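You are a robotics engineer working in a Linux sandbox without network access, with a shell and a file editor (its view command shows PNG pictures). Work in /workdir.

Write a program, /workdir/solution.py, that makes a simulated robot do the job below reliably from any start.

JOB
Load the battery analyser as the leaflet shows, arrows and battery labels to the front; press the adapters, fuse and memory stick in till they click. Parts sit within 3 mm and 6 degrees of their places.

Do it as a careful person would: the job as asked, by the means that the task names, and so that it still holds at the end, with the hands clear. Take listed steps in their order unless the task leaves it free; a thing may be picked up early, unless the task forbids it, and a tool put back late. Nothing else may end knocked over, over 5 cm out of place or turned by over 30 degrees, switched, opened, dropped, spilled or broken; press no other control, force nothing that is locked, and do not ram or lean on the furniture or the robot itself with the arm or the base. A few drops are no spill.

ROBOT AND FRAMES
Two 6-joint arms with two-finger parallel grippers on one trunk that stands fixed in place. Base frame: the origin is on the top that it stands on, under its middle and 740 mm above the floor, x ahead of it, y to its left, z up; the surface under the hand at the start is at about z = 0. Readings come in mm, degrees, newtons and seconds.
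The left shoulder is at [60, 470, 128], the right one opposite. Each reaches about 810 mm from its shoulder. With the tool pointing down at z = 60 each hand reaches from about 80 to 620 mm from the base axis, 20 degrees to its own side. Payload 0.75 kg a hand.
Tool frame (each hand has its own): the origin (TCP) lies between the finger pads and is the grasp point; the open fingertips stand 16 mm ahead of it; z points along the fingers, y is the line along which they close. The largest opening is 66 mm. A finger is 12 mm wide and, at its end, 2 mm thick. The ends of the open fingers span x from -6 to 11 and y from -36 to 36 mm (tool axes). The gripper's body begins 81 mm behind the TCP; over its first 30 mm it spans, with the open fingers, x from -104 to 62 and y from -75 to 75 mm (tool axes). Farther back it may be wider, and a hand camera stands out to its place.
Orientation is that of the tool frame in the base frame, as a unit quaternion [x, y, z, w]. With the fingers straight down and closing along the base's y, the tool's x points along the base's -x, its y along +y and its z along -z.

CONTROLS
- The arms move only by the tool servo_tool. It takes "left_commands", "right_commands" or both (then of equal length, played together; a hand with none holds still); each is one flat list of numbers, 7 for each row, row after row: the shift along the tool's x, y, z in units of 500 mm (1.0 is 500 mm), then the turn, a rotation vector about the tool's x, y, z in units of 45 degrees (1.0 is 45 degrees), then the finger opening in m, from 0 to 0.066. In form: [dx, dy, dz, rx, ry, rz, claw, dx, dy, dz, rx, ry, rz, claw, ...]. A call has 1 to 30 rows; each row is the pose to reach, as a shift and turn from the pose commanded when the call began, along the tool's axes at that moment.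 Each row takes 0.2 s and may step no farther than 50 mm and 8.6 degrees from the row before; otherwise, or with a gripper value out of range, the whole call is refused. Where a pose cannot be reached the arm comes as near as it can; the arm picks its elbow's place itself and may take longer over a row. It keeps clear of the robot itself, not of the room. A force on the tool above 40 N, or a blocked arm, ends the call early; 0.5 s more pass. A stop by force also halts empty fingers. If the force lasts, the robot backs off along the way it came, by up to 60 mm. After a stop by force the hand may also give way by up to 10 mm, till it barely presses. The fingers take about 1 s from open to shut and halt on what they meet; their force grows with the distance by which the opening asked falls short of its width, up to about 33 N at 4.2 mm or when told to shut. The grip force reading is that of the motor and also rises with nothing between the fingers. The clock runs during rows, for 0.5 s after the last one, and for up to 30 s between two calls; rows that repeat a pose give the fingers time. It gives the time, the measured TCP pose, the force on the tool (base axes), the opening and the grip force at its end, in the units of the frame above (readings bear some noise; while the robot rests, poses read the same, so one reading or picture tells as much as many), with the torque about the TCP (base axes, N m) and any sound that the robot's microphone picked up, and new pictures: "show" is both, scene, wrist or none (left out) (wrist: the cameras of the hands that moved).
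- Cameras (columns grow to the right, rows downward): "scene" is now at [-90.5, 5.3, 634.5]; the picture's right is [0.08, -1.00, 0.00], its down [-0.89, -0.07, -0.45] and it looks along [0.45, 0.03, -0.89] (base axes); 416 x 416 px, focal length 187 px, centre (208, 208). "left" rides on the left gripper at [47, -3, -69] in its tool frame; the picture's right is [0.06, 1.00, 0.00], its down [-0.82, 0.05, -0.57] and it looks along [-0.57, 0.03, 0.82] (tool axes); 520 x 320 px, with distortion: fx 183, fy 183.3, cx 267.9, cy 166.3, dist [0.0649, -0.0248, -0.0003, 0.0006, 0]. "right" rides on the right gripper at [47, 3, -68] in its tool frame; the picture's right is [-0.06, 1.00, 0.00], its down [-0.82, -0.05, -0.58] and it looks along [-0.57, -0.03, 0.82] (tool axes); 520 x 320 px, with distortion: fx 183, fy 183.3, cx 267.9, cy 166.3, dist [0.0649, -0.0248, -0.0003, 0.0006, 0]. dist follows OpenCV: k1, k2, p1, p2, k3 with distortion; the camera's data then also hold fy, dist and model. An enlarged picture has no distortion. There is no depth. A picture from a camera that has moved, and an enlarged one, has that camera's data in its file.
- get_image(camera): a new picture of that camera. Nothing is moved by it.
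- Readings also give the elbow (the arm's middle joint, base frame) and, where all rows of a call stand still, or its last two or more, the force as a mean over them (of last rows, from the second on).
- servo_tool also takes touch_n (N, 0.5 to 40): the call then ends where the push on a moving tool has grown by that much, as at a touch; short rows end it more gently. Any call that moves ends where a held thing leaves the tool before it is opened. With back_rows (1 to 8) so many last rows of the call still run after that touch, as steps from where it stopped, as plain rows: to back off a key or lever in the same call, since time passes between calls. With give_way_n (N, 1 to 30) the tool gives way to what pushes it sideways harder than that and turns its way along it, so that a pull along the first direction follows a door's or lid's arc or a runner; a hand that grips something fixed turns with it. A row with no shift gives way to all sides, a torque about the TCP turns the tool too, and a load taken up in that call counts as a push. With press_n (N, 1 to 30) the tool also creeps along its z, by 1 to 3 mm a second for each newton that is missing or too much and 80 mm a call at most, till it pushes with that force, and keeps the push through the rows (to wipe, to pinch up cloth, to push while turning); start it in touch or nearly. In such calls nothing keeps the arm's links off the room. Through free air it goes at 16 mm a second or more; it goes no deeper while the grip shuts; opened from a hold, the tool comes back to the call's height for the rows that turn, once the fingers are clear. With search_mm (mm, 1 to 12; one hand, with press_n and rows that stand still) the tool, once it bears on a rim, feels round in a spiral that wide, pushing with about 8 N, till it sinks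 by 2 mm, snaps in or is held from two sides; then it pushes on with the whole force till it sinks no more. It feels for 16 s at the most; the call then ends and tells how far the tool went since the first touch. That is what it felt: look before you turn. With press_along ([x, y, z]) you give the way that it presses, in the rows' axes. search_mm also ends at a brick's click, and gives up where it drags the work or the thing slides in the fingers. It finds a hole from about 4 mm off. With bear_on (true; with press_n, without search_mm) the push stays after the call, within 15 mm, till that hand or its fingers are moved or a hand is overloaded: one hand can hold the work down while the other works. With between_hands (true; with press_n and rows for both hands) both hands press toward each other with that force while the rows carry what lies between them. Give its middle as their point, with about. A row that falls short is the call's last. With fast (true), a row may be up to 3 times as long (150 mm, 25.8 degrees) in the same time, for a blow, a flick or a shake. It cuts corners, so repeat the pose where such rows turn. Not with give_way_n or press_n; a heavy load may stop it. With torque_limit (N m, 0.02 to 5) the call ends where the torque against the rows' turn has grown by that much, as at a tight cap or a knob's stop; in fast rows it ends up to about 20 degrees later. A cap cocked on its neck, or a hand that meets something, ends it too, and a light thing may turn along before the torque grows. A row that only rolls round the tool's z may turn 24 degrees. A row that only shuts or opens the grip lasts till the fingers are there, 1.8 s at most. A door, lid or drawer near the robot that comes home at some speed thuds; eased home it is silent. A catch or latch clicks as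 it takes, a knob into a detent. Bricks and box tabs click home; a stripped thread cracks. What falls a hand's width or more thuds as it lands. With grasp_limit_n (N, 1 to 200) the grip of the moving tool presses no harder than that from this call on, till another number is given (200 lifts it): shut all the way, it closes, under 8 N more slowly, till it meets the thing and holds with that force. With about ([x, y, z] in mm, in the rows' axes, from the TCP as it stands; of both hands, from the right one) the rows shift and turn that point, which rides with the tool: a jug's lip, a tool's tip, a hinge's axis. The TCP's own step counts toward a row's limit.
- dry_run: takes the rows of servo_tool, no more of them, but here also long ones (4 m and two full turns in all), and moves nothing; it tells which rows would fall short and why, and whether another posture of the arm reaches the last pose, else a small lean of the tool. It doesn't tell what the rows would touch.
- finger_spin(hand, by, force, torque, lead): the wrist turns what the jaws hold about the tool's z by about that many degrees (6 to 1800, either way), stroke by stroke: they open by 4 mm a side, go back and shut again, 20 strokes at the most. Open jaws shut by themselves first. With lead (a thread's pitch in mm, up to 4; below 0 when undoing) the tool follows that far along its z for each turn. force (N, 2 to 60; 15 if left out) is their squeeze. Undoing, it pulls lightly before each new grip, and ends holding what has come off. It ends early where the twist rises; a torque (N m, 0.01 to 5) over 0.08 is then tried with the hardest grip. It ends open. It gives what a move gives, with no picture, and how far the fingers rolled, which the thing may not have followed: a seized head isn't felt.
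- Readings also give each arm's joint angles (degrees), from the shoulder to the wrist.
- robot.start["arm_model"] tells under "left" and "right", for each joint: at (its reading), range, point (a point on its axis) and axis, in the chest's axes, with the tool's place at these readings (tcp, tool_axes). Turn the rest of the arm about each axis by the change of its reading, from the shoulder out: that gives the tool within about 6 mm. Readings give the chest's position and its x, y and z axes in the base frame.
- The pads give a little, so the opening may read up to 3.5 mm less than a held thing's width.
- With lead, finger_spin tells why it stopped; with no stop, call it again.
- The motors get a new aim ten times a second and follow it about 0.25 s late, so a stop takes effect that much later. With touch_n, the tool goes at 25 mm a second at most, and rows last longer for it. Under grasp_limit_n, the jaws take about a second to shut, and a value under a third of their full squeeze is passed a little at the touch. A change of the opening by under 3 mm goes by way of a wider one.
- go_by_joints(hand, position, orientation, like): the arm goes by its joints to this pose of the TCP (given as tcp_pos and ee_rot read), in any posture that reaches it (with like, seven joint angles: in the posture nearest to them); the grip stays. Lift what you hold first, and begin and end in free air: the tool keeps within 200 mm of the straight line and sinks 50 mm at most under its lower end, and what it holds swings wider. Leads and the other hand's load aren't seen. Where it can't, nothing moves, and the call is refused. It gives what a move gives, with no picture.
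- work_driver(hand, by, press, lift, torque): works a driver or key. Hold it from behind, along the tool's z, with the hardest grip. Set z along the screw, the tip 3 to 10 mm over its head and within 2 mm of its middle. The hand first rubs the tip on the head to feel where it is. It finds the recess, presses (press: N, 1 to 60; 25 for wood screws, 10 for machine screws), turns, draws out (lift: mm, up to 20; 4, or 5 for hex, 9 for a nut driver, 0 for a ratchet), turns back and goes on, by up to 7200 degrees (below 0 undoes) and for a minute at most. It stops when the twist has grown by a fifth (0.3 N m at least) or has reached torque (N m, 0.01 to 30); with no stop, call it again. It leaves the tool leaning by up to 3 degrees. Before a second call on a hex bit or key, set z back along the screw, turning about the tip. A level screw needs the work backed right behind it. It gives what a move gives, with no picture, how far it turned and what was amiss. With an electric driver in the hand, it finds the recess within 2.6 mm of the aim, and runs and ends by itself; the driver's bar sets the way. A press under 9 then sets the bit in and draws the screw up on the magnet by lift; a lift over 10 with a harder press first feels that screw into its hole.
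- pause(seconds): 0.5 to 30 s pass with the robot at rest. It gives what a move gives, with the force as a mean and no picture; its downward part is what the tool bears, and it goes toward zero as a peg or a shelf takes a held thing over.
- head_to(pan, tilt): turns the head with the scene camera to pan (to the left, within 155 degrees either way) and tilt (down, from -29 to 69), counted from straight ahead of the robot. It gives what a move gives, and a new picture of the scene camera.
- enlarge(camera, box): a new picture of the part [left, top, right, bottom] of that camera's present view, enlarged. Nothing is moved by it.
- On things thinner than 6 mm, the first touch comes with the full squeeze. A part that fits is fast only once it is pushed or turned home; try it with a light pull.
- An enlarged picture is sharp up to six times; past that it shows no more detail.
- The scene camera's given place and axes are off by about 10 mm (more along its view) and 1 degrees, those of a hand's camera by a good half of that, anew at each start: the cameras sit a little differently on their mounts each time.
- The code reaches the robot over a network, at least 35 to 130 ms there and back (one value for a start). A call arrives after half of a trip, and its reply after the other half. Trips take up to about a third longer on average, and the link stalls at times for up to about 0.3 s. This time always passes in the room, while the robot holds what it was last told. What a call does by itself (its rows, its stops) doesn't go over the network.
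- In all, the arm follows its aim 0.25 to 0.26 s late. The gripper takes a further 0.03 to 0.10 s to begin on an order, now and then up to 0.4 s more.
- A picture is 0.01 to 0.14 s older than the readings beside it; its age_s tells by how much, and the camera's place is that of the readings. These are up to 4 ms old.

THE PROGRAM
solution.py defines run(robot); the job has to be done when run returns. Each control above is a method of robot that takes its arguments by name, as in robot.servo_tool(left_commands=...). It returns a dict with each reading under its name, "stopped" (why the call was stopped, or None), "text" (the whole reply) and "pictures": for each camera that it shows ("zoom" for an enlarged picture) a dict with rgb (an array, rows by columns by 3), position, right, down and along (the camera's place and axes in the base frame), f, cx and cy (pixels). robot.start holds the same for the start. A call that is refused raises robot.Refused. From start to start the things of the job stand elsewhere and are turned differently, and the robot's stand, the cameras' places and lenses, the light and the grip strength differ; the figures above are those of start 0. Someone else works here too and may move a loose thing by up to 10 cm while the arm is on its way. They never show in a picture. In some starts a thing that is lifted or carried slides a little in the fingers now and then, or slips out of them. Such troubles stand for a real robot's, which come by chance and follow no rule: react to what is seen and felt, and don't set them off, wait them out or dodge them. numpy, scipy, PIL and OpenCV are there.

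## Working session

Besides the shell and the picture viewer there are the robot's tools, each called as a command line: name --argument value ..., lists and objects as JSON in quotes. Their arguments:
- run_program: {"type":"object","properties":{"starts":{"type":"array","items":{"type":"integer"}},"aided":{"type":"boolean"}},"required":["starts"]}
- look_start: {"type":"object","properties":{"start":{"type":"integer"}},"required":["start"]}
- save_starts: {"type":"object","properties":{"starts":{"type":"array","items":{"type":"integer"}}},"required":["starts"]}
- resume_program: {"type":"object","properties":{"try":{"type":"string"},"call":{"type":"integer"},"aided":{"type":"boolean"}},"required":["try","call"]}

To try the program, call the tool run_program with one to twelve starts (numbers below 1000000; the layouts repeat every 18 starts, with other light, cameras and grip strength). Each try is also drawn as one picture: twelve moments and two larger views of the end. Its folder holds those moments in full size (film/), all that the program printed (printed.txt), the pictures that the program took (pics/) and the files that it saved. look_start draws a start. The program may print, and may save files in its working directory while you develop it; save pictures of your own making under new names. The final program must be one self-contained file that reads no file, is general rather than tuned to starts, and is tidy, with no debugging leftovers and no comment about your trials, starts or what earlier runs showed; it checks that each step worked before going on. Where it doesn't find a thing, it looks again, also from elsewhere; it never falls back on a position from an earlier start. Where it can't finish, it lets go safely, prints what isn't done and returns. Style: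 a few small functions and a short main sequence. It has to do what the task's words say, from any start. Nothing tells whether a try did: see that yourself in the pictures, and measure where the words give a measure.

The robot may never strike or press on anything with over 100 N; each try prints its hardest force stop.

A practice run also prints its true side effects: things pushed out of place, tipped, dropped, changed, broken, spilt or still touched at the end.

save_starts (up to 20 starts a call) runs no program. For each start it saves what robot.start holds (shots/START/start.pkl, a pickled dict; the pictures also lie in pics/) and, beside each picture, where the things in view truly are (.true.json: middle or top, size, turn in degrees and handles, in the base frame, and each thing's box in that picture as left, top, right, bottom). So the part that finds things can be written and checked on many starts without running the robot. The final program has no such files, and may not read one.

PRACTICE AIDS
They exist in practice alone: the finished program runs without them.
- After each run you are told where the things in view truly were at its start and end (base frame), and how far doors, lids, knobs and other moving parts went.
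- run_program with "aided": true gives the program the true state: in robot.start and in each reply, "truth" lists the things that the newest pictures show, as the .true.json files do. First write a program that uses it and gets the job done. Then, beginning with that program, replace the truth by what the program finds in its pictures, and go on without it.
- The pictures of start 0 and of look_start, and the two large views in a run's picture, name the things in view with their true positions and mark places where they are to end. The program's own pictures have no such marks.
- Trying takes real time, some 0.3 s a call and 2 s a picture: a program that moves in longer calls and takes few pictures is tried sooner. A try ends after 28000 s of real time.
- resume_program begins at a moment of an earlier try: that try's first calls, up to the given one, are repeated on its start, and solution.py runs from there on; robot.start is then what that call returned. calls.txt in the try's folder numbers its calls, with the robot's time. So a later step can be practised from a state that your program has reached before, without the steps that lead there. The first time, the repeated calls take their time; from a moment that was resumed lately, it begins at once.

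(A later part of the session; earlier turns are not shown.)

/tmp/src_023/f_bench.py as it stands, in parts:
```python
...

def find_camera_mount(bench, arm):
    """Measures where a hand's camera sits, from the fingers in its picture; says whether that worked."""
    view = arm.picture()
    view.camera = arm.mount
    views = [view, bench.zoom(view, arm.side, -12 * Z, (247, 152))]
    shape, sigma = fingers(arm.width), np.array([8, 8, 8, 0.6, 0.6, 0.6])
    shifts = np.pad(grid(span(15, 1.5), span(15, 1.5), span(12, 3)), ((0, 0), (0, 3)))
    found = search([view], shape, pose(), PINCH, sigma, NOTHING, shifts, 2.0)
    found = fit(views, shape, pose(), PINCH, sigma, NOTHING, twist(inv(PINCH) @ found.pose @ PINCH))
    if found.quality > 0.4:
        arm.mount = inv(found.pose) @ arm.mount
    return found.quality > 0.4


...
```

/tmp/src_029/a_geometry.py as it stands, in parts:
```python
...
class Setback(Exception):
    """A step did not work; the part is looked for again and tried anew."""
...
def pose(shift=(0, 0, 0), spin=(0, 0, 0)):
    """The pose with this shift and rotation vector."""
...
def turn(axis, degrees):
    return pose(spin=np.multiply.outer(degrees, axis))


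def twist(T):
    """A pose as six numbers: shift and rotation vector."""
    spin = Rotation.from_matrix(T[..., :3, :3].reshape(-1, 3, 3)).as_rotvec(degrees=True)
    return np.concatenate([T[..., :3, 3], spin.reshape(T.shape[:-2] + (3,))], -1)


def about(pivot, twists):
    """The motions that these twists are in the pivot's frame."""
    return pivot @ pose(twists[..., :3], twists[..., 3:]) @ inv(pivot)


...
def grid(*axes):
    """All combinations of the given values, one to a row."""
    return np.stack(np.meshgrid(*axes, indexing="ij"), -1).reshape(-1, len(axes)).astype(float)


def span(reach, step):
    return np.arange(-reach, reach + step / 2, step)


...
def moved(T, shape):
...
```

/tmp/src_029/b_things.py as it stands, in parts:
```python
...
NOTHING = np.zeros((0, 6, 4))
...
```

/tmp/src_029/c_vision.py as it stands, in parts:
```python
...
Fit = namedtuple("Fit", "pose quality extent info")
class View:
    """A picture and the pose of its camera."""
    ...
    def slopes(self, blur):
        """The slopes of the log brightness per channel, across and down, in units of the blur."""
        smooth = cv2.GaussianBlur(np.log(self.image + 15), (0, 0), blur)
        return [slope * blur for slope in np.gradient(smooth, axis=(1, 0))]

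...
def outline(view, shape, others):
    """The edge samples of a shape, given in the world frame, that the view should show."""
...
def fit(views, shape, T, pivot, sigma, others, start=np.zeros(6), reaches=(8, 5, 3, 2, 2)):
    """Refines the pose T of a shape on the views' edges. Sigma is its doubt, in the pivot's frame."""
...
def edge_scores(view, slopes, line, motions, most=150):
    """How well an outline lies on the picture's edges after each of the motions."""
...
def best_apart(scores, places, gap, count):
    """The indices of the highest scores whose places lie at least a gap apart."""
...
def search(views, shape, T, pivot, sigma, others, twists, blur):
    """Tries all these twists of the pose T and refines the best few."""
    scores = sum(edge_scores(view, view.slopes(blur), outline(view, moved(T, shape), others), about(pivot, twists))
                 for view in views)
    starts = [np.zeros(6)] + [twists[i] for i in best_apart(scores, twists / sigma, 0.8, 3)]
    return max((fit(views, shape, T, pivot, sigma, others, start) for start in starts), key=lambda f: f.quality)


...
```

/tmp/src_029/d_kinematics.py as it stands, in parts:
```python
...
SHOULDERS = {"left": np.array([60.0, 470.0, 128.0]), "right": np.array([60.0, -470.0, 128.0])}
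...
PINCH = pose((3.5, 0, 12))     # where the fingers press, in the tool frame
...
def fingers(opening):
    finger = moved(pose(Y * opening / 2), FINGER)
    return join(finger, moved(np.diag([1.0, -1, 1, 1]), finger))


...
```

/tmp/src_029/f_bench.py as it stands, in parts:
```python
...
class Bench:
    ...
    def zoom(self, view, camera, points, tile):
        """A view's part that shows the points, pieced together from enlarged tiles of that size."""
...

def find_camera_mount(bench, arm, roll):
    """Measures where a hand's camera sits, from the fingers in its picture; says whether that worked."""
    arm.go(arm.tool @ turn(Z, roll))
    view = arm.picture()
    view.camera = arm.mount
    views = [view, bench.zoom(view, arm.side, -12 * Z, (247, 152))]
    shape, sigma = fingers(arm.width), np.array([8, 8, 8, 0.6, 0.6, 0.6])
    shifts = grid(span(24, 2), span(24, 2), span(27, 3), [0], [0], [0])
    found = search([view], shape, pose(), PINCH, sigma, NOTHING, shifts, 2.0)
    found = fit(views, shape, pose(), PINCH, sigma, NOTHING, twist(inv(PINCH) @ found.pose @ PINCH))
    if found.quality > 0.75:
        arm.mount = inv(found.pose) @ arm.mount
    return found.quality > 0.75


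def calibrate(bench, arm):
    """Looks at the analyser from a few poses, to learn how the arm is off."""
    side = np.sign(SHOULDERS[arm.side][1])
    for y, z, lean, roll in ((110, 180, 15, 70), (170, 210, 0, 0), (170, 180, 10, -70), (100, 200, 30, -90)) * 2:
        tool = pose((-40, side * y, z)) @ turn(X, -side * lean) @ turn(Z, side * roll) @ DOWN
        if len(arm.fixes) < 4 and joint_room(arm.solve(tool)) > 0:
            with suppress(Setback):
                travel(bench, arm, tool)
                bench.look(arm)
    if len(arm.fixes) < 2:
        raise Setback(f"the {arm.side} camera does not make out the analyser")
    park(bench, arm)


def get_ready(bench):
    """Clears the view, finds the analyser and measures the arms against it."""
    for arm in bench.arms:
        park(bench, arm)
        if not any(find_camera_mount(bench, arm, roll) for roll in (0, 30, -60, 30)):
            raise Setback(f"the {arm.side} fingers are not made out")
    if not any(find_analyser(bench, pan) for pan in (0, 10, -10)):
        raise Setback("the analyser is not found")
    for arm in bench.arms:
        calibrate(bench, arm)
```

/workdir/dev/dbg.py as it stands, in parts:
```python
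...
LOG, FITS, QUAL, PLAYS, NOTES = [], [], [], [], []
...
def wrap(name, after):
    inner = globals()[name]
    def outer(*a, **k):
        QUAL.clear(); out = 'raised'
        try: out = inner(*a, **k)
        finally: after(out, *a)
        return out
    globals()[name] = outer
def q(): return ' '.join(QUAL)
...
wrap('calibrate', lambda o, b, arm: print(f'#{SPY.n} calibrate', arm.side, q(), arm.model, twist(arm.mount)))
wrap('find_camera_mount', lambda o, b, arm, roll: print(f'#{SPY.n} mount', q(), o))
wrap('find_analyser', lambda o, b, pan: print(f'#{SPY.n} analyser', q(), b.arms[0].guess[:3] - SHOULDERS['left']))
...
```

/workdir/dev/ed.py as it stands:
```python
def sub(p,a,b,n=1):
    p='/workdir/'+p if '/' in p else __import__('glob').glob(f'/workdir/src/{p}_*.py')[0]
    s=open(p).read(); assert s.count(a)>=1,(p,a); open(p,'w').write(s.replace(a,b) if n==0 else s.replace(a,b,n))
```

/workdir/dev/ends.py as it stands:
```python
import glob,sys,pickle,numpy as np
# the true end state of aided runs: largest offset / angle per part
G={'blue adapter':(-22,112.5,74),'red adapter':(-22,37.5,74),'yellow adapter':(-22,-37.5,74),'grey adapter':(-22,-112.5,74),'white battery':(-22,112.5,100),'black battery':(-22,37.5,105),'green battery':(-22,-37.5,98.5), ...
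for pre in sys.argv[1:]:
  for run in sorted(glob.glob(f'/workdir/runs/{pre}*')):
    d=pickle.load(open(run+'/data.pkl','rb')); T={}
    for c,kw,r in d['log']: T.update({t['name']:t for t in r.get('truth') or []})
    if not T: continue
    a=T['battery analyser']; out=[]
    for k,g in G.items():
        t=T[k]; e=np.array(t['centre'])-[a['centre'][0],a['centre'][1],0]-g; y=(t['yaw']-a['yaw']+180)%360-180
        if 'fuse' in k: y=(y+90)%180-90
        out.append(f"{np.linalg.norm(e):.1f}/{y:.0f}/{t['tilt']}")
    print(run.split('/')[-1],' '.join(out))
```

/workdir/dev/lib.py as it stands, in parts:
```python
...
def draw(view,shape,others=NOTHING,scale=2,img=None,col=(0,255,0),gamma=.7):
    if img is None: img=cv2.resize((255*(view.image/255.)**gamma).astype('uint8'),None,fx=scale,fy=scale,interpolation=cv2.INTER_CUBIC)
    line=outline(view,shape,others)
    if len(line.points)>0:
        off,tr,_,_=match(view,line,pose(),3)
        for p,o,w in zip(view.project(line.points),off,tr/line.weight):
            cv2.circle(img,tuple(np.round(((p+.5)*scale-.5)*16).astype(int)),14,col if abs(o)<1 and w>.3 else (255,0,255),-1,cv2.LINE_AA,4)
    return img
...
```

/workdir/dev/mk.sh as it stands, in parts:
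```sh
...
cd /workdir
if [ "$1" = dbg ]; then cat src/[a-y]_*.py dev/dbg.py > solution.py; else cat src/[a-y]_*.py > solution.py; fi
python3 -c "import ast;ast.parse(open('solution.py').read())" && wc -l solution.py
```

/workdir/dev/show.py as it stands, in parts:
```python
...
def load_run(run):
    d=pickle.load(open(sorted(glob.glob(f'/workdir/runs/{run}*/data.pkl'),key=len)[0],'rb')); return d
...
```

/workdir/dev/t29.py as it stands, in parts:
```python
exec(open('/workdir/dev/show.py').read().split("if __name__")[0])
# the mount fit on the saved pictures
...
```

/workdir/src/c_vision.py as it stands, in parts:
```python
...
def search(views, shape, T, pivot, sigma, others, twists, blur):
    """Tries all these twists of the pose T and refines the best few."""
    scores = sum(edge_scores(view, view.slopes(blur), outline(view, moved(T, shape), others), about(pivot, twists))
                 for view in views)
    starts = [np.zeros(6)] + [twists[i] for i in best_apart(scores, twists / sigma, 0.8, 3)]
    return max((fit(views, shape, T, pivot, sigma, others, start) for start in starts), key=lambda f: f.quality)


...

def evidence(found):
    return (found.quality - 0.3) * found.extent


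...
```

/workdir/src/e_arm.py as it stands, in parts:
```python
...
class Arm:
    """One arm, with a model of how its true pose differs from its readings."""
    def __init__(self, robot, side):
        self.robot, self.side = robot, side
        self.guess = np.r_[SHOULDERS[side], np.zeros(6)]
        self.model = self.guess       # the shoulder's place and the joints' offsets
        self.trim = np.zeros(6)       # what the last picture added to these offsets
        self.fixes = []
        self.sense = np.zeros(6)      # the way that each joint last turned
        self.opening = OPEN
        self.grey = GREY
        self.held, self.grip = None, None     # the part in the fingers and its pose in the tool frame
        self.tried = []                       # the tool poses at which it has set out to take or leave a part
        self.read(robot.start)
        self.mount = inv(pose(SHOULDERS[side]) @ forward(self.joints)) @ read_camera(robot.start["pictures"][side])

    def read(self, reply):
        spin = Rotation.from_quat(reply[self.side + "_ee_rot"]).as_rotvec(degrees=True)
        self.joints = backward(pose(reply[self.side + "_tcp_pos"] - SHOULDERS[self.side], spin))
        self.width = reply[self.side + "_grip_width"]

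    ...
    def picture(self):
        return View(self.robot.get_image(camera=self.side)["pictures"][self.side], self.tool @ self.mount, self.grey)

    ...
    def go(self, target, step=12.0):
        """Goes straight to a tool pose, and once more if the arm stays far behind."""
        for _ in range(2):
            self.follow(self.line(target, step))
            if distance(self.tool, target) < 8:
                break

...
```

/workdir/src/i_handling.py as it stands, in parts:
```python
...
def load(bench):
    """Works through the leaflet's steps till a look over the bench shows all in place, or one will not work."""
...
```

```bash
cd /workdir; cat runs/036_start115/pics/004_left.json; cat runs/036_start115/pics/005_zoom.json; ls runs/036_start115/pics | head -20; ls runs | wc -l; ls runs | tr '\n' ' ' | cut -c1-3000; ls runs/036_start115; cat dev/mont.py; cat dev/show.py
```

```text
{"position": [284.2, 417.8, 340.7], "right": [-0.0605, 0.9982, -0.0001], "down": [0.8197, 0.0498, 0.5706], "along": [0.5696, 0.0344, -0.8212], "f": 183.0, "cx": 267.9, "cy": 166.3, "fy": 183.3, "dist": [0.0649, -0.0248, -0.0003, 0.0006, 0], "model": "radial", "age_s": 0.027}{"position": [284.2, 417.8, 340.7], "right": [-0.0605, 0.9982, -0.0001], "down": [0.8197, 0.0498, 0.5706], "along": [0.5696, 0.0344, -0.8212], "f": 391.5, "cx": 261.0, "cy": 123.6, "age_s": 0.037}000_left.json
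000_left.png
000_right.json
000_right.png
000_scene.json
000_scene.png
004_left.json
004_left.png
005_zoom.json
005_zoom.png
008_right.json
008_right.png
009_zoom.json
009_zoom.png
010_scene.json
010_scene.png
011_zoom.json
011_zoom.png
012_zoom.json
012_zoom.png
128
002_start1 003_start2 004_start0 004_start1 004_start1000 004_start13 004_start14 004_start16 004_start17 004_start18 004_start3 004_start4 004_start5 004_start8 005_start3 006_start10 006_start5 007_start10 007_start4 008_start10 009_start10 009_start3 010_start10 011_start0 011_start1 011_start2 011_start3 011_start4 011_start5 011_start6 011_start7 011_start8 012_start13 013_start10 014_start10 015_start0 015_start13 015_start17 015_start2 015_start5 015_start8 016_start10 017_start0 017_start17 017_start2 018_start14 018_start15 018_start16 018_start17 018_start2 018_start4 019_start2 020_start1 020_start13 020_start14 020_start15 020_start17 020_start4 021_start4 022_start15 023_start0 023_start1 023_start13 023_start14 023_start17 023_start2 024_start1 025_start37 025_start39 025_start41 025_start42 025_start43 025_start44 025_start45 025_start46 025_start47 025_start48 025_start52 027_start47 028_start37 028_start43 029_start54 029_start55 029_start56 029_start58 029_start61 029_start63 029_start65 029_start67 029_start68 029_start69 029_start70 029_start71 030_start65 031_start65 032_start72 032_start73 032_start74 032_start75 032_start76 032_start77 032_start78 032_start83 032_start85 032_start86 032_start87 032_start89 033_start65 033_start83 034_start101 034_start83 034_start91 035_start1 035_start1000 035_start2 035_start40 036_start108 036_start110 036_start112 036_start115 036_start116 036_start117 036_start118 036_start120 036_start121 036_start122 036_start124 036_start125 
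calls.txt
data.pkl
film
film.png
pics
printed.txt
solution.py
import sys
from PIL import Image, ImageDraw
def mont(fs,out,cols=4,size=None,label=True):
    ims=[Image.open(f).convert('RGB') if isinstance(f,str) else Image.fromarray(f) for f in fs]
    if size: ims=[i.resize((size,int(i.height*size/i.width)),Image.LANCZOS) for i in ims]
    w=max(i.width for i in ims); h=max(i.height for i in ims)
    W=Image.new('RGB',(w*min(cols,len(ims)),h*((len(ims)+cols-1)//cols)))
    for k,i in enumerate(ims):
        W.paste(i,(w*(k%cols),h*(k//cols)))
        if label and isinstance(fs[k],str): ImageDraw.Draw(W).text((w*(k%cols)+2,h*(k//cols)+2),fs[k].replace('runs/','').replace('/pics/',' ').replace('.png','')[-30:],fill=(255,255,0))
    W.save(out)
if __name__=='__main__':
    mont(sys.argv[4:],sys.argv[1],int(sys.argv[2]),int(sys.argv[3]) or None)
exec(open('/workdir/dev/lib.py').read())
# show.py RUN [call numbers...]: the fits of a run
def load_run(run):
    d=pickle.load(open(sorted(glob.glob(f'/workdir/runs/{run}*/data.pkl'),key=len)[0],'rb')); return d
def view_of(d,i):
    r=d['views'][i]; v=View(dict(rgb=cv2.imdecode(r['jpg'],1),f=1,cx=0,cy=0),r['camera'],r['grey'])
    v.focal,v.centre,v.lens=r['focal'],r['centre'],r['lens']; return v
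PARTS={p.name:p for p in leaflet_steps()}
def tile(d,f,T=None,half=55,px=330):
    out=[];p=PARTS[f['part']];T=f['pose'] if T is None else T
    for i in f['views']:
        v=view_of(d,i); c=(T@p.middle)[:3,3]; sc=float(np.clip(px/2/half/v.pixels_per_mm(c),0.5,5))
        im=draw(v,moved(T,p.shape),f['others'],scale=sc)
        im=cv2.resize(crop(im,v,c,half,sc),(px,px))
        cv2.putText(im,f"#{f['n']} {f['quality']:.2f}",(4,16),0,.5,(255,255,0),1); out.append(im)
    return out
def sheet(ims,name,cols=4):
    ims=ims+[np.zeros_like(ims[0])]*(-len(ims)%cols)
    cv2.imwrite(name,np.vstack([np.hstack(ims[i:i+cols]) for i in range(0,len(ims),cols)])[...,::-1])
if __name__=='__main__':
    d=load_run(sys.argv[1]); ns=list(map(int,sys.argv[2:])); ims=[]
    for n in ns:
        fs=[f for f in d['fits'] if f['n']==n]
        for f in fs[:2]: ims+=tile(d,f)
    sheet(ims,'/workdir/view/a.png')
```

View /workdir/runs/036_start115/pics/005_zoom.png

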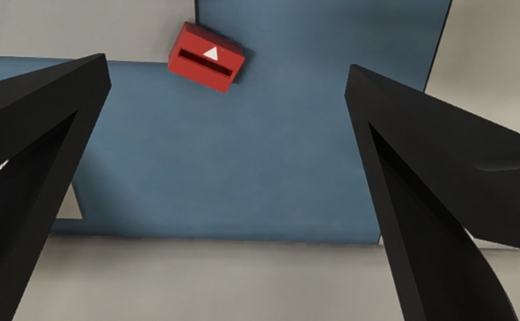

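```bash
cd /workdir; cat > dev/t32.py <<'E'
exec(open('/workdir/dev/show.py').read().split("if __name__")[0])
from PIL import Image
def pic(f):
    d=json.load(open(f.replace('.png','.json'))); d['rgb']=np.array(Image.open(f).convert('RGB')); return d
def cases():
    out=[]
    for r in sorted(glob.glob('/workdir/runs/0*')):
        if int(os.path.basename(r)[:3])<15 or not os.path.exists(r+'/data.pkl'): continue
        fs=sorted(glob.glob(r+'/pics/0[01]*.png'))
        log=None
        for a,b in zip(fs,fs[1:]):
            n=int(os.path.basename(a)[:3]); side=os.path.basename(a)[4:-4]
            if n>0 and n<12 and side in('left','right') and b.endswith('zoom.png'):
                out.append((r,side,a,b))
    return out
def views_of(c):
    r,side,a,b=c
    A,B=pic(a),pic(b)
    nominal=NOM[side]
    v=View(A,nominal); z=View(B,nominal)
    return [v,z]
NOM={}
st=pickle.load(open(glob.glob('/workdir/shots/2000/start.pkl')[0],'rb'))
class R: start=st
for s in SHOULDERS: NOM[s]=Arm(R,s).mount
if __name__=='__main__':
    print({s:twist(NOM[s]) for s in NOM})
    cs=cases(); print(len(cs))
    c=[c for c in cs if '036_start115' in c[0]][0]
    views=views_of(c); view=views[0]
    shape, sigma = fingers(66), np.array([8, 8, 8, 0.6, 0.6, 0.6])
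    shifts = grid(span(24, 2), span(24, 2), span(27, 3), [0], [0], [0])
    f0 = search([view], shape, pose(), PINCH, sigma, NOTHING, shifts, 2.0)
    f = fit(views, shape, pose(), PINCH, sigma, NOTHING, twist(inv(PINCH) @ f0.pose @ PINCH))
    print(f0.quality,twist(f0.pose),f.quality,twist(f.pose),f.extent, twist(inv(f.pose)@NOM['left']))
    ims=[draw(v,moved(f.pose,shape),scale=2) for v in views]
    cv2.imwrite('/workdir/view/a.png',np.vstack([i[:640,:1040] for i in ims])[...,::-1])
E
python3 dev/t32.py; grep -h "calibrate" runs/03[2-6]*/printed.txt | sed 's/.*\] \[/[/' | head -70 | paste - - 
```

```text
{'left': array([ 47.19,  -3.81, -68.37, -28.12, -26.29,  83.57]), 'right': array([ 47.67,   2.65, -68.13, -26.86, -28.39,  90.16])}
170
0.9505625654410313 [-8.37 -9.   11.5   0.4   0.1  -0.5 ] 0.9751058698657686 [-8.45 -8.99 11.85  0.53  0.09 -0.45] 139.10315024363365 [ 55.72   4.87 -80.18 -28.53 -26.11  84.14]
[ 46.9  -7.6 -71.2 -27.8 -26.2  83.3]	[ 47.5   5.2 -68.2 -27.2 -28.6  90.5]
[ 48.5  -4.3 -59.4 -28.1 -26.5  83.2]	[ 43.    7.5 -64.8 -26.5 -28.7  90. ]
[ 51.    1.3 -75.4 -28.4 -26.5  83.5]	[ 51.2   4.7 -69.2 -26.6 -28.3  90.2]
[ 51.6  -6.1 -67.1 -28.1 -26.2  83. ]	[ 52.2  -1.5 -75.5 -27.3 -28.8  90.2]
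[ 57.   -6.5 -78.7 -28.1 -25.9  83.6]	[ 50.4   0.1 -75.4 -26.9 -28.7  90.2]
[ 41.8   0.8 -52.3 -27.8 -26.5  84.1]	[ 52.7   3.6 -73.  -26.3 -29.1  90.4]
[ 53.6   0.1 -66.8 -28.2 -26.2  83.6]	[ 52.7   6.7 -76.9 -26.6 -28.7  89.6]
[ 44.5  -3.1 -71.6 -27.9 -26.9  83.7]	[ 55.2   4.4 -79.8 -26.6 -28.6  89.9]
[ 47.6  -2.9 -72.2 -28.4 -26.3  83.9]	[ 43.2   4.3 -58.4 -26.6 -28.5  90.4]
[ 50.4   0.2 -73.7 -28.  -26.7  83.7]	[ 44.1   0.2 -67.3 -27.  -28.6  90.5]
[ 45.2   0.2 -62.6 -28.  -26.2  83.4]	[ 42.9   2.  -68.4 -26.9 -28.5  90.5]
[ 35.5   0.3 -60.9 -28.  -25.9  83.7]	[ 44.2   0.4 -75.5 -26.7 -28.6  90.1]
[ 55.8  -5.2 -76.1 -28.  -26.   83.4]	[ 56.    2.2 -78.  -26.6 -28.5  90.2]
[ 44.5  -3.2 -71.6 -27.9 -26.9  83.7]	[ 55.2   4.4 -79.8 -26.5 -28.6  89.9]
[ 53.4  -1.3 -68.8 -28.2 -26.3  84.1]	[ 42.8   9.  -54.9 -27.1 -28.2  90.2]
[ 44.4  -3.1 -71.6 -27.9 -26.9  83.7]	[ 55.2   4.4 -79.8 -26.5 -28.6  89.9]
[ 48.2  -3.4 -64.1 -28.3 -26.3  83.6]	[ 41.6   3.5 -66.2 -26.4 -28.9  90. ]
[ 42.6 -11.  -68.9 -28.1 -26.   83.1]	[ 46.1   4.6 -62.8 -26.3 -28.7  90.3]
[ 42.2  -9.4 -65.4 -28.3 -26.   83.8]	[ 48.4   0.3 -76.3 -26.6 -28.4  90. ]
[ 42.1  -9.7 -58.4 -27.7 -26.5  84. ]	[ 44.2  -3.4 -66.1 -26.5 -28.7  90.4]
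[ 52.6   1.  -71.  -28.5 -26.   82.8]	[ 38.9   3.3 -61.1 -26.8 -29.   90.4]
[ 40.1  -2.2 -56.2 -28.4 -26.8  83.5]	[ 49.3   6.1 -71.5 -26.2 -28.6  90.6]
[ 53.9  -7.  -67.5 -28.1 -26.5  83. ]	[ 44.1  -3.4 -57.9 -26.7 -28.8  90.7]
[ 45.5  -6.8 -71.3 -28.4 -26.3  83.5]	[ 49.6   2.4 -79.9 -26.9 -27.8  90.5]
[ 44.5 -11.3 -66.4 -28.1 -26.8  84. ]	[ 41.5   3.2 -58.7 -28.  -29.   90.3]
[ 51.8  -3.4 -76.1 -27.7 -26.5  83.6]	[ 48.1   3.2 -74.  -26.7 -28.9  90. ]
[ 47.2  -6.  -59.6 -28.2 -25.8  83.9]	[ 58.5   4.3 -73.9 -26.5 -29.   90.1]
[ 56.6  -3.  -67.7 -28.9 -26.2  84. ]	[ 50.4   5.6 -68.1 -26.8 -28.4  90.8]
[ 44.8  -2.6 -70.9 -28.2 -25.7  84.3]	[ 43.6   1.8 -72.5 -26.6 -28.1  90.1]
```

View /workdir/view/a.png

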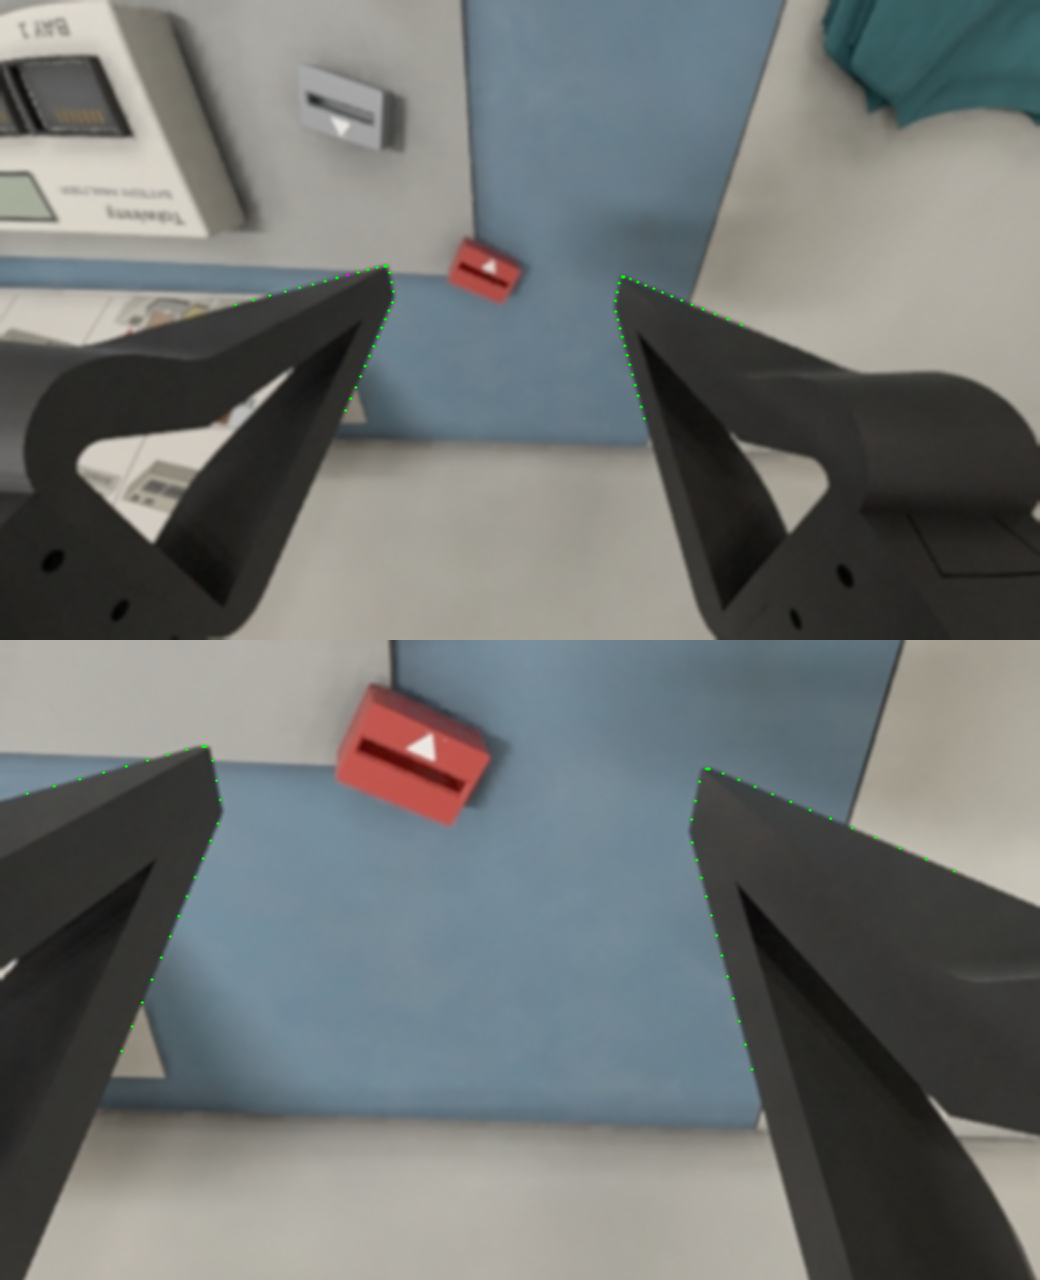

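```bash
cd /workdir; cat > dev/t33.py <<'E'
exec(open('/workdir/dev/t32.py').read().split("if __name__=='__main__':\n    print({s")[0])
cs=cases()
c=[c for c in cs if '036_start115' in c[0]][0]
d=load_run('036_start115'); rep=d['log'][1][2]
class R2: start={**rep,'pictures':{'left':pic(c[2])}}
arm=Arm(R2,'left'); print(twist(arm.mount),arm.width)
rng=np.random.default_rng(0)
for k in range(12):
    views=views_of(c); view=views[0]
    m=arm.mount if k==0 else pose(rng.normal(0,1,3),rng.normal(0,.1,3))@arm.mount
    for v in views: v.camera=m
    shape, sigma = fingers(arm.width), np.array([8, 8, 8, 0.6, 0.6, 0.6])
    shifts = grid(span(24, 2), span(24, 2), span(27, 3), [0], [0], [0])
    scores=edge_scores(view, view.slopes(2.0), outline(view, shape, NOTHING), about(PINCH, shifts))
    ch=best_apart(scores, shifts / sigma, 0.8, 3)
    f0 = search([view], shape, pose(), PINCH, sigma, NOTHING, shifts, 2.0)
    f = fit(views, shape, pose(), PINCH, sigma, NOTHING, twist(inv(PINCH) @ f0.pose @ PINCH))
    print(f'{f0.quality:.2f} {f.quality:.2f}', twist(inv(f.pose)@m), shifts[ch][:,:3].tolist(), scores[ch])
E
python3 dev/t33.py
```

```text
[ 45.19  -2.83 -64.52 -28.19 -26.4   83.61] 66.1
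0.83 0.85 [ 52.6    0.81 -71.02 -28.6  -25.9   82.78] [[-10.0, -8.0, 12.0], [-12.0, -8.0, 21.0], [-8.0, -6.0, 6.0]] [1.   0.96 0.91]
0.83 0.85 [ 52.71   0.89 -70.95 -28.65 -26.01  82.78] [[-10.0, -8.0, 15.0], [-8.0, -6.0, 6.0], [-12.0, -8.0, 24.0]] [1.   0.92 0.87]
0.95 0.98 [ 55.84   4.83 -80.33 -28.57 -26.12  84.13] [[-10.0, -8.0, 15.0], [-8.0, -6.0, 9.0], [-6.0, -4.0, 3.0]] [1.   0.96 0.9 ]
0.84 0.86 [ 52.73   0.64 -70.94 -28.77 -25.92  82.74] [[-14.0, -8.0, 15.0], [-10.0, -6.0, 3.0], [-6.0, -8.0, -6.0]] [1.   0.93 0.83]
0.83 0.84 [ 52.71   1.17 -70.98 -28.51 -26.13  82.81] [[-10.0, -6.0, 15.0], [-8.0, -4.0, 9.0], [-12.0, -8.0, 21.0]] [1.   0.91 0.9 ]
0.95 0.98 [ 55.83   4.85 -80.33 -28.56 -26.12  84.13] [[-10.0, -8.0, 15.0], [-6.0, -6.0, 6.0], [-12.0, -8.0, 24.0]] [1.   0.91 0.86]
0.83 0.85 [ 52.55   0.97 -71.06 -28.5  -25.94  82.8 ] [[-12.0, -8.0, 15.0], [-8.0, -6.0, 6.0], [-14.0, -8.0, 24.0]] [1.   0.91 0.83]
0.82 0.83 [ 52.88   1.37 -70.88 -28.56 -26.33  82.83] [[-12.0, -8.0, 18.0], [-10.0, -8.0, 9.0], [-8.0, -6.0, 3.0]] [1.   0.94 0.83]
0.82 0.83 [ 52.25   1.04 -71.06 -28.32 -25.7   82.98] [[-10.0, -8.0, 18.0], [-8.0, -6.0, 12.0], [-6.0, -4.0, 6.0]] [1.   0.97 0.9 ]
0.95 0.98 [ 55.82   4.86 -80.34 -28.56 -26.12  84.14] [[-8.0, -6.0, 15.0], [-6.0, -4.0, 6.0], [-10.0, -8.0, 21.0]] [1.   0.92 0.85]
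0.83 0.84 [ 52.8    0.92 -70.9  -28.7  -26.09  82.76] [[-12.0, -8.0, 15.0], [-10.0, -6.0, 9.0], [-14.0, -8.0, 24.0]] [1.   0.91 0.87]
0.83 0.85 [ 52.52   0.66 -71.04 -28.62 -25.78  82.77] [[-12.0, -10.0, 18.0], [-10.0, -8.0, 12.0], [-8.0, -6.0, 6.0]] [1.   0.96 0.9 ]
```

```bash
cd /workdir; cat > dev/t34.py <<'E'
exec(open('/workdir/dev/t32.py').read().split("if __name__=='__main__':\n    print({s")[0])
cs=cases(); seen=set(); uniq=[]
for c in cs:
    k=(c[0].split('start')[1],c[1])
    if k not in seen: seen.add(k); uniq.append(c)
print(len(uniq))
shape=fingers(66.1)
shifts = grid(span(24, 2), span(24, 2), span(27, 3), [0], [0], [0])
def A(views,sigma=np.array([8, 8, 8, 0.6, 0.6, 0.6])):
    f0 = search(views[:1], shape, pose(), PINCH, sigma, NOTHING, shifts, 2.0)
    return fit(views, shape, pose(), PINCH, sigma, NOTHING, twist(inv(PINCH) @ f0.pose @ PINCH))
def B(views): return A(views,np.array([20,20,20,.6,.6,.6]))
def C(views):
    sigma=np.array([8, 8, 8, 0.6, 0.6, 0.6]); v=views[0]
    scores=edge_scores(v, v.slopes(2.0), outline(v, shape, NOTHING), about(PINCH, shifts))
    fits=[fit(views,shape,pose(shifts[i,:3]),PINCH,sigma,NOTHING) for i in best_apart(scores,shifts,4,8)]
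    return max(fits,key=lambda f:f.quality)
rng=np.random.default_rng(int(sys.argv[1]))
res=[]
for c in uniq[int(sys.argv[1])::2]:
    views=views_of(c); ref=max((g(views) for g in (A,B,C)),key=lambda f:f.quality); m=inv(ref.pose)@views[0].camera
    row=[]
    for k in range(4):
        n=pose(rng.normal(0,1,3).clip(-2.5,2.5)*[7,6,9])@m@pose(spin=rng.normal(0,.4,3))
        for v in views: v.camera=n
        fs=[g(views) for g in (A,B,C)]
        row.append([(norm((inv(f.pose)@n-m)[:3,3]),f.quality) for f in fs])
    row=np.array(row); res.append(row)
    if row[...,0].max()>1.5 or ref.quality<.9: print(c[0][14:],c[1],f'{ref.quality:.2f}',row[...,0].T.round(1).tolist(),row[...,1].T.round(2).tolist(),flush=True)
res=np.concatenate(res); print('fails',(res[...,0]>2).sum(0),'of',len(res),'median',np.median(res[...,0],0),'90%',np.percentile(res[...,0],90,axis=0))
E
export OMP_NUM_THREADS=1; time (python3 dev/t34.py 0 > /tmp/o0 & python3 dev/t34.py 1 > /tmp/o1; wait); cat /tmp/o0 /tmp/o1 | cut -c1-220
```

```text
120
fails [0 0 0] of 240 median [0.17 0.16 0.17] 90% [0.37 0.36 0.36]
120
015_start8 right 0.97 [[9.0, 0.3, 0.3, 0.2], [0.4, 0.3, 0.3, 0.2], [0.4, 0.3, 0.3, 0.2]] [[0.69, 0.96, 0.96, 0.96], [0.97, 0.96, 0.96, 0.97], [0.97, 0.96, 0.97, 0.97]]
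fails [1 0 0] of 240 median [0.19 0.19 0.19] 90% [0.44 0.43 0.43]
real	6m34.922s
user	11m49.253s
sys	0m57.280s
```

```bash
cd /workdir; cat > dev/t35.py <<'E'
exec(open('/workdir/dev/t34.py').read().split("rng=np.random")[0])
rng=np.random.default_rng(int(sys.argv[1])); res=[]
pick=[c for c in uniq if ('start115' in c[0] and c[1]=='left') or (c[0].endswith('start8') and c[1]=='right')]+[uniq[i] for i in rng.choice(len(uniq),10)]
for j,c in enumerate(pick):
    views=views_of(c); ref=max((g(views) for g in (B,C)),key=lambda f:f.quality); m=inv(ref.pose)@views[0].camera
    row=[]
    for k in range(16 if j<2 else 6):
        n=pose(rng.uniform(-1,1,3)*[20,18,24])@m@pose(spin=rng.normal(0,.6,3))
        for v in views: v.camera=n
        fs=[g(views) for g in (A,B,C)]
        row.append([(norm((inv(f.pose)@n-m)[:3,3]),f.quality) for f in fs])
    row=np.array(row); res.append(row)
    print(c[0][14:],c[1],f'{ref.quality:.2f}',(row[...,0]>2).sum(0),row[row[...,0]>2].round(2).tolist(),flush=True)
res=np.concatenate(res); print('fails',(res[...,0]>2).sum(0),'of',len(res),'median',np.median(res[...,0],0),'90%',np.percentile(res[...,0],90,axis=0))
E
export OMP_NUM_THREADS=1; time (python3 dev/t35.py 0 > /tmp/o0 & python3 dev/t35.py 1 > /tmp/o1; wait); cat /tmp/o0 /tmp/o1 | cut -c1-220
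```

```text
120
015_start8 right 0.97 [0 0 0] []
036_start115 left 0.98 [3 0 0] [[24.6, 0.41], [21.54, 0.37], [11.22, 0.8]]
036_start115 left 0.98 [2 1 1] [[26.31, 0.33], [13.01, 0.6], [2.55, 0.71], [13.97, 0.85]]
032_start76 left 0.98 [1 0 0] [[4.9, 0.7]]
029_start68 right 0.95 [1 1 1] [[12.32, 0.8], [4.16, 0.71], [12.32, 0.79]]
025_start44 left 0.98 [0 0 0] []
025_start46 left 0.98 [0 0 0] []
015_start17 left 0.98 [1 0 0] [[30.6, 0.41]]
015_start5 right 0.97 [0 0 0] []
015_start0 right 0.97 [1 1 0] [[12.15, 0.79], [12.7, 0.77]]
020_start1 right 0.98 [2 0 0] [[11.79, 0.87], [12.61, 0.8]]
036_start108 right 0.97 [0 0 0] []
fails [11  3  2] of 92 median [0.37 0.36 0.34] 90% [10.59  0.72  0.71]
120
015_start8 right 0.97 [3 0 0] [[7.03, 0.65], [4.9, 0.76], [8.45, 0.69]]
036_start115 left 0.98 [2 1 0] [[4.43, 0.69], [14.05, 0.85], [14.03, 0.85]]
029_start65 left 0.98 [0 0 0] []
029_start68 right 0.95 [0 0 0] []
032_start89 left 0.97 [1 1 0] [[12.64, 0.8], [12.67, 0.8]]
036_start122 left 0.98 [1 0 0] [[13.98, 0.82]]
015_start17 left 0.98 [1 0 0] [[12.81, 0.81]]
018_start16 right 0.98 [0 0 0] []
036_start110 left 0.98 [0 0 0] []
036_start121 right 0.93 [0 0 0] []
025_start42 right 0.98 [0 0 0] []
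025_start46 right 0.95 [2 0 0] [[12.23, 0.66], [8.98, 0.69]]
fails [10  2  0] of 92 median [0.27 0.24 0.24] 90% [4.13 0.68 0.64]
real	2m36.276s
user	4m41.255s
sys	0m21.521s
```

```bash
cd /workdir; cat > dev/t36.py <<'E'
exec(open('/workdir/dev/t32.py').read().split("if __name__=='__main__':\n    print({s")[0])
c=[c for c in cases() if '036_start115' in c[0]][0]
views=views_of(c); m=pose([52.6,0.81,-71.02],[-28.6,-25.9,82.78])
for v in views: v.camera=m
ims=[draw(v,fingers(66.1),scale=2) for v in views]
cv2.imwrite('/workdir/view/a.png',np.vstack([ims[0][200:500,:1040],ims[1][:500,:1040]])[...,::-1])
E
python3 dev/t36.py
```

```text
(no output)
```

View /workdir/view/a.png

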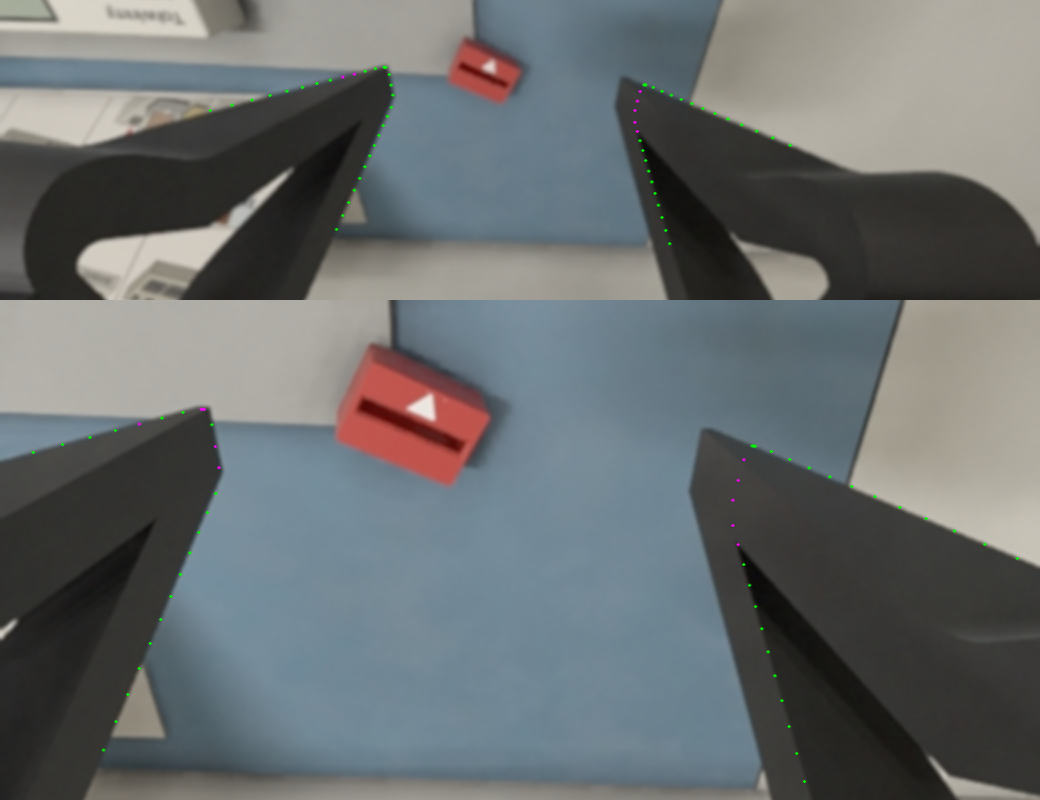

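```bash
cd /workdir; cat > dev/t37.py <<'E'
exec(open('/workdir/dev/t34.py').read().split("rng=np.random")[0])
def C2(views,T=pose(),n=8,reaches=(5,3,2,2)):
    sigma=np.array([8, 8, 8, 0.6, 0.6, 0.6]); v=views[0]
    scores=edge_scores(v, v.slopes(2.0), outline(v, moved(T,shape), NOTHING), about(PINCH, shifts))
    fits=[fit(views,shape,pose(shifts[i,:3])@T,PINCH,sigma,NOTHING,reaches=reaches) for i in best_apart(scores,shifts,4,n)]
    return max(fits,key=lambda f:f.quality)
def D(views):
    f=C2(views); return max(f,C2(views,pose(f.pose[:3,3])),key=lambda f:f.quality)
def E(views):
    sigma=np.array([8, 8, 8, 0.6, 0.6, 0.6]); f=Fit(pose(),0,0,0)
    for _ in range(3):
        g=search(views[:1], shape, pose(f.pose[:3,3]), PINCH, sigma, NOTHING, shifts, 2.0)
        g=fit(views,shape,g.pose,PINCH,sigma,NOTHING,reaches=(3,2,2))
        f=max(f,g,key=lambda f:f.quality)
        if f.quality>.92: break
    return f
rng=np.random.default_rng(int(sys.argv[1])); res=[]
pick=[c for c in uniq if ('start115' in c[0] and c[1]=='left') or (c[0].endswith('start68') and c[1]=='right')]+[uniq[i] for i in rng.choice(len(uniq),20)]
for j,c in enumerate(pick):
    views=views_of(c); ref=max((g(views) for g in (B,C)),key=lambda f:f.quality); m=inv(ref.pose)@views[0].camera
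    row=[]
    for k in range(16 if j<2 else 6):
        n=pose(rng.uniform(-1,1,3)*[20,18,24])@m@pose(spin=rng.normal(0,.6,3))
        for v in views: v.camera=n
        fs=[g(views) for g in (C2,D,E)]
        row.append([(norm((inv(f.pose)@n-m)[:3,3]),f.quality) for f in fs])
    row=np.array(row); res.append(row)
    if (row[...,0]>2).any(): print(c[0][14:],c[1],f'{ref.quality:.2f}',(row[...,0]>2).sum(0),row[row[...,0]>2].round(2).tolist(),flush=True)
res=np.concatenate(res); print('fails',(res[...,0]>2).sum(0),'of',len(res),'median',np.median(res[...,0],0),'90%',np.percentile(res[...,0],90,axis=0), 'q min',np.sort(res[...,1],0)[:4].T)
E
export OMP_NUM_THREADS=1; time (python3 dev/t37.py 0 > /tmp/o0 & python3 dev/t37.py 1 > /tmp/o1; wait); cat /tmp/o0 /tmp/o1 | cut -c1-220
```

```text
120
029_start68 right 0.95 [1 0 2] [[12.96, 0.82], [13.19, 0.83], [33.66, 0.35]]
036_start115 left 0.98 [0 0 1] [[23.25, 0.51]]
029_start68 right 0.95 [0 0 1] [[12.34, 0.82]]
015_start0 right 0.97 [1 1 1] [[11.77, 0.75], [11.77, 0.75], [11.71, 0.76]]
036_start118 right 0.94 [0 0 1] [[11.91, 0.81]]
fails [2 1 6] of 152 median [0.28 0.28 0.23] 90% [0.71 0.68 0.66] q min [[0.75 0.82 0.94 0.94]
 [0.75 0.94 0.94 0.94]
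 [0.35 0.51 0.76 0.81]]
120
029_start65 left 0.98 [0 0 1] [[24.75, 0.46]]
036_start121 right 0.93 [0 0 1] [[2.7, 0.69]]
025_start43 left 0.98 [1 1 1] [[2.64, 0.79], [14.54, 0.82], [14.49, 0.81]]
032_start76 right 0.98 [0 0 2] [[24.53, 0.44], [12.75, 0.87]]
fails [1 1 5] of 152 median [0.28 0.27 0.19] 90% [0.76 0.74 0.6 ] q min [[0.79 0.83 0.92 0.93]
 [0.82 0.85 0.92 0.93]
 [0.44 0.46 0.69 0.81]]
real	6m28.708s
user	11m42.032s
sys	0m52.409s
```

```bash
cd /workdir; python3 - <<'E'
exec(open('/workdir/dev/ed.py').read())
s=open('src/f_bench.py').read()
a=s.index('def find_camera_mount'); b=s.index('def calibrate')
new='''def find_fingers(views, shape, T):
    """The best fit of the fingers from many starts round T: a recess in each finger looks much like its border."""
    shifts, sigma = grid(span(24, 2), span(24, 2), span(27, 3)), np.array([8, 8, 8, 0.6, 0.6, 0.6])
    scores = edge_scores(views[0], views[0].slopes(2.0), outline(views[0], moved(T, shape), NOTHING), pose(shifts))
    starts = pose(shifts[best_apart(scores, shifts, 4, 10)] + T[:3, 3])
    return max((fit(views, shape, start, PINCH, sigma, NOTHING, reaches=(5, 3, 2, 2)) for start in starts), key=quality)


def find_camera_mount(bench, arm):
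    """Measures where a hand's camera sits, from the fingers in its picture, before other backgrounds if need be."""
    fits = []
    for roll in (0, 30, -60, 30):
        arm.go(arm.tool @ turn(Z, roll))
        view = arm.picture()
        view.camera = arm.mount
        views = [view, bench.zoom(view, arm.side, -12 * Z, (247, 152))]
        fits.append(find_fingers(views, fingers(arm.width), pose()))
        fits.append(find_fingers(views, fingers(arm.width), fits[-1].pose))
        best = max(fits, key=quality)
        if best.quality > 0.9:
            break
    if best.quality < 0.75:
        raise Setback(f"the {arm.side} fingers are not made out")
    arm.mount = inv(best.pose) @ arm.mount


'''
s=s[:a]+new+s[b:]
s=s.replace('''        if not any(find_camera_mount(bench, arm, roll) for roll in (0, 30, -60, 30)):
            raise Setback(f"the {arm.side} fingers are not made out")
''','''        find_camera_mount(bench, arm)
''')
open('src/f_bench.py','w').write(s)
sub('c','for start in starts), key=lambda f: f.quality)','for start in starts), key=quality)')
sub('c','''def evidence(found):
    return (found.quality - 0.3) * found.extent
''','''def quality(found):
    return found.quality


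def evidence(found):
    return (found.quality - 0.3) * found.extent
''')
sub('dev/dbg.py',"wrap('find_camera_mount', lambda o, b, arm, roll: print(f'#{SPY.n} mount', q(), o))","""_ff = find_fingers
def find_fingers(*a):
    f = _ff(*a); QUAL.append(f'a{f.quality:.2f}'); return f
wrap('find_camera_mount', lambda o, b, arm: print(f'#{SPY.n} mount', q(), o))""")
E
awk 'length>120{print FILENAME": "FNR}' src/*; dev/mk.sh dbg
```

```text
1539 solution.py
```

run_program --starts '[115]' --aided true

```text
start 115: the program ran to its end; ended at 712 s after 474 calls; force stops 0; side effects: none; picture: runs/037_start115/film.png
truly, at the start (base frame, mm): white battery middle [317.0, -234.0, 36.0], turned -90.0 degrees; black battery middle [242.0, -319.0, 41.0], turned -90.0 degrees; green battery middle [317.0, -319.0, 35.0], turned -90.0 degrees; orange battery middle [242.0, -234.0, 39.0], turned -90.0 degrees; blue adapter middle [178.0, 203.0, 19.0], turned 156.0 degrees; red adapter middle [425.0, 381.0, 20.0], turned -118.0 degrees; yellow adapter middle [172.0, 335.0, 19.0], turned -27.0 degrees; grey adapter middle [296.0, 283.0, 22.0], turned 76.0 degrees; memory stick middle [392.0, -234.0, 34.0], turned -90.0 degrees; blade fuse middle [487.0, -310.0, 14.0], turned -99.0 degrees; battery analyser middle [317.0, 1.0, 40.0], turned -90.0 degrees; analyser board middle [317.0, 1.0, 12.0], turned -90.0 degrees; analyser leaflet middle [569.0, 1.0, 133.0], turned -89.0 degrees
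truly, at the end (base frame, mm): white battery middle [296.0, 113.0, 100.0], turned -90.0 degrees; black battery middle [296.0, 38.0, 105.0], turned -90.0 degrees; green battery middle [295.0, -37.0, 99.0], turned -90.0 degrees; orange battery middle [296.0, -112.0, 103.0], turned -90.0 degrees; blue adapter middle [295.0, 113.0, 74.0], turned -90.0 degrees; red adapter middle [295.0, 38.0, 74.0], turned -90.0 degrees; yellow adapter middle [295.0, -37.0, 74.0], turned -90.0 degrees; grey adapter middle [296.0, -112.0, 75.0], turned -89.0 degrees; memory stick middle [365.0, -134.0, 86.0], turned -90.0 degrees; blade fuse middle [365.0, -85.0, 74.0], turned -90.0 degrees
                                                                                                                                                                                                                                                                                                                                                                                                                                                                                                                                                                                                                                                                                                                                                                                                                                                                                                                                                                                                                                                                                                                                                                                                                                                                                                                                                                                                                                                                                                                                                                                                                                                                                                                                                                                     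                                                                                                                                                                                                                                                                                                                                                                                                                                                                                                                                                                                                                                                                                                                                                          
END calls 474 t 711 cpu 122 setbacks [] not done []
```

```bash
cd /workdir; ls runs | tail -3; grep -E "mount|calibrate|analyser" runs/037_start115/printed.txt | cut -c1-200; python3 dev/ends.py 037; grep in_hand runs/037_start115/printed.txt | cut -c1-150 | head -12
```

```text
036_start124
036_start125
037_start115
#4 mount a0.98 a0.98 None
#8 mount a0.97 a0.97 None
#12 analyser a0.81 a0.67 [-337.     3.5    0. ]
#21 calibrate left a0.94 a0.94 a0.72 a0.72 a0.83 a0.83 a0.87 [-250.6  472.2  127.9    0.1    0.2   -0.2   -1.2    1.5    0.8] [ 55.8   4.9 -80.4 -28.5 -26.1  84.1]
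#30 calibrate right a0.85 a0.85 a0.81 a0.81 a0.81 a0.81 a0.87 [-263.6 -470.3  127.4    0.4   -0.    -0.1   -1.2   -1.6    0.3] [ 38.8   3.3 -61.1 -26.8 -29.   90.4]
the analyser is loaded
037_start115 0.5/0/0 0.5/0/0 0.5/0/0 1.5/1/1 1.1/0/0 1.1/0/0 0.7/0/0 1.2/0/1 0.0/0/1 1.0/0/1
 #61 in_hand a0.77 .81/225 b.81/225 .79/143 .79/143 .63/225 [-20.4 113.9 100.5  -0.    0.2   0.2] true [-20. 113. 100.   0.] tilt 0 w 39.0
 #67 in_hand a0.76 .84/224 b.84/224 [-21.6 112.2  85.7  -0.   -0.5  -0.3] true [-22. 112.  85.   0.] tilt 1 w 39.0
 #94 in_hand a0.77 .87/225 b.87/226 .85/133 .84/133 .70/226 [-21.2  37.2  99.8   0.5   0.3   0.2] true [-21.  37. 100.   0.] tilt 1 w 38.7
 #105 in_hand a0.77 .86/216 b.86/216 [-22.1  38.1  87.5  -0.1  -0.1   0.1] true [-22.  38.  87.   0.] tilt 0 w 38.7
 #137 in_hand a0.81 .85/213 b.85/213 .83/135 .83/135 .67/213 [-23.6 -38.4 106.9  -0.6   0.4   0.1] true [-23. -39. 107.   0.] tilt 1 w 39.0
 #147 in_hand a0.82 .85/213 b.85/213 [-22.3 -38.3  87.8   0.1   0.1   0.2] true [-22. -39.  87.   0.] tilt 0 w 39.0
 #159 in_hand a0.83 .84/213 b.84/213 [-21.8 -38.1  88.6  -0.    0.1   0.2] true [-22. -39.  88.   0.] tilt 0 w 39.0
 #187 in_hand a0.83 .91/222 b.91/222 .87/135 .87/135 .74/222 [ -21.2 -111.8   97.4    0.5    0.3   -0.4] true [ -21. -113.   98.    0.] tilt 1 w 38.9
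 #203 in_hand a0.90 .92/220 b.92/220 [ -22.3 -113.    90.9   -0.4   -0.2   -0.2] true [ -22. -114.   91.    0.] tilt 1 w 38.9
 #233 in_hand a0.77 .77/113 b.77/113 [-22.  115.3 130.8  -0.7   0.3  -0.1] true [-22. 114. 132.   0.] tilt 0 w 4.9
 #239 in_hand a0.77 .74/104 b.72/110 [-21.8 112.7 121.4   0.1  -0.1  -0.1] true [-22. 111. 122.   0.] tilt 1 w 4.9
 #245 in_hand a0.81 .76/68 b.67/67 [-21.5 112.6  98.9   0.3   0.2   0. ] true [-21. 112. 100.   0.] tilt 1 w 4.9
```

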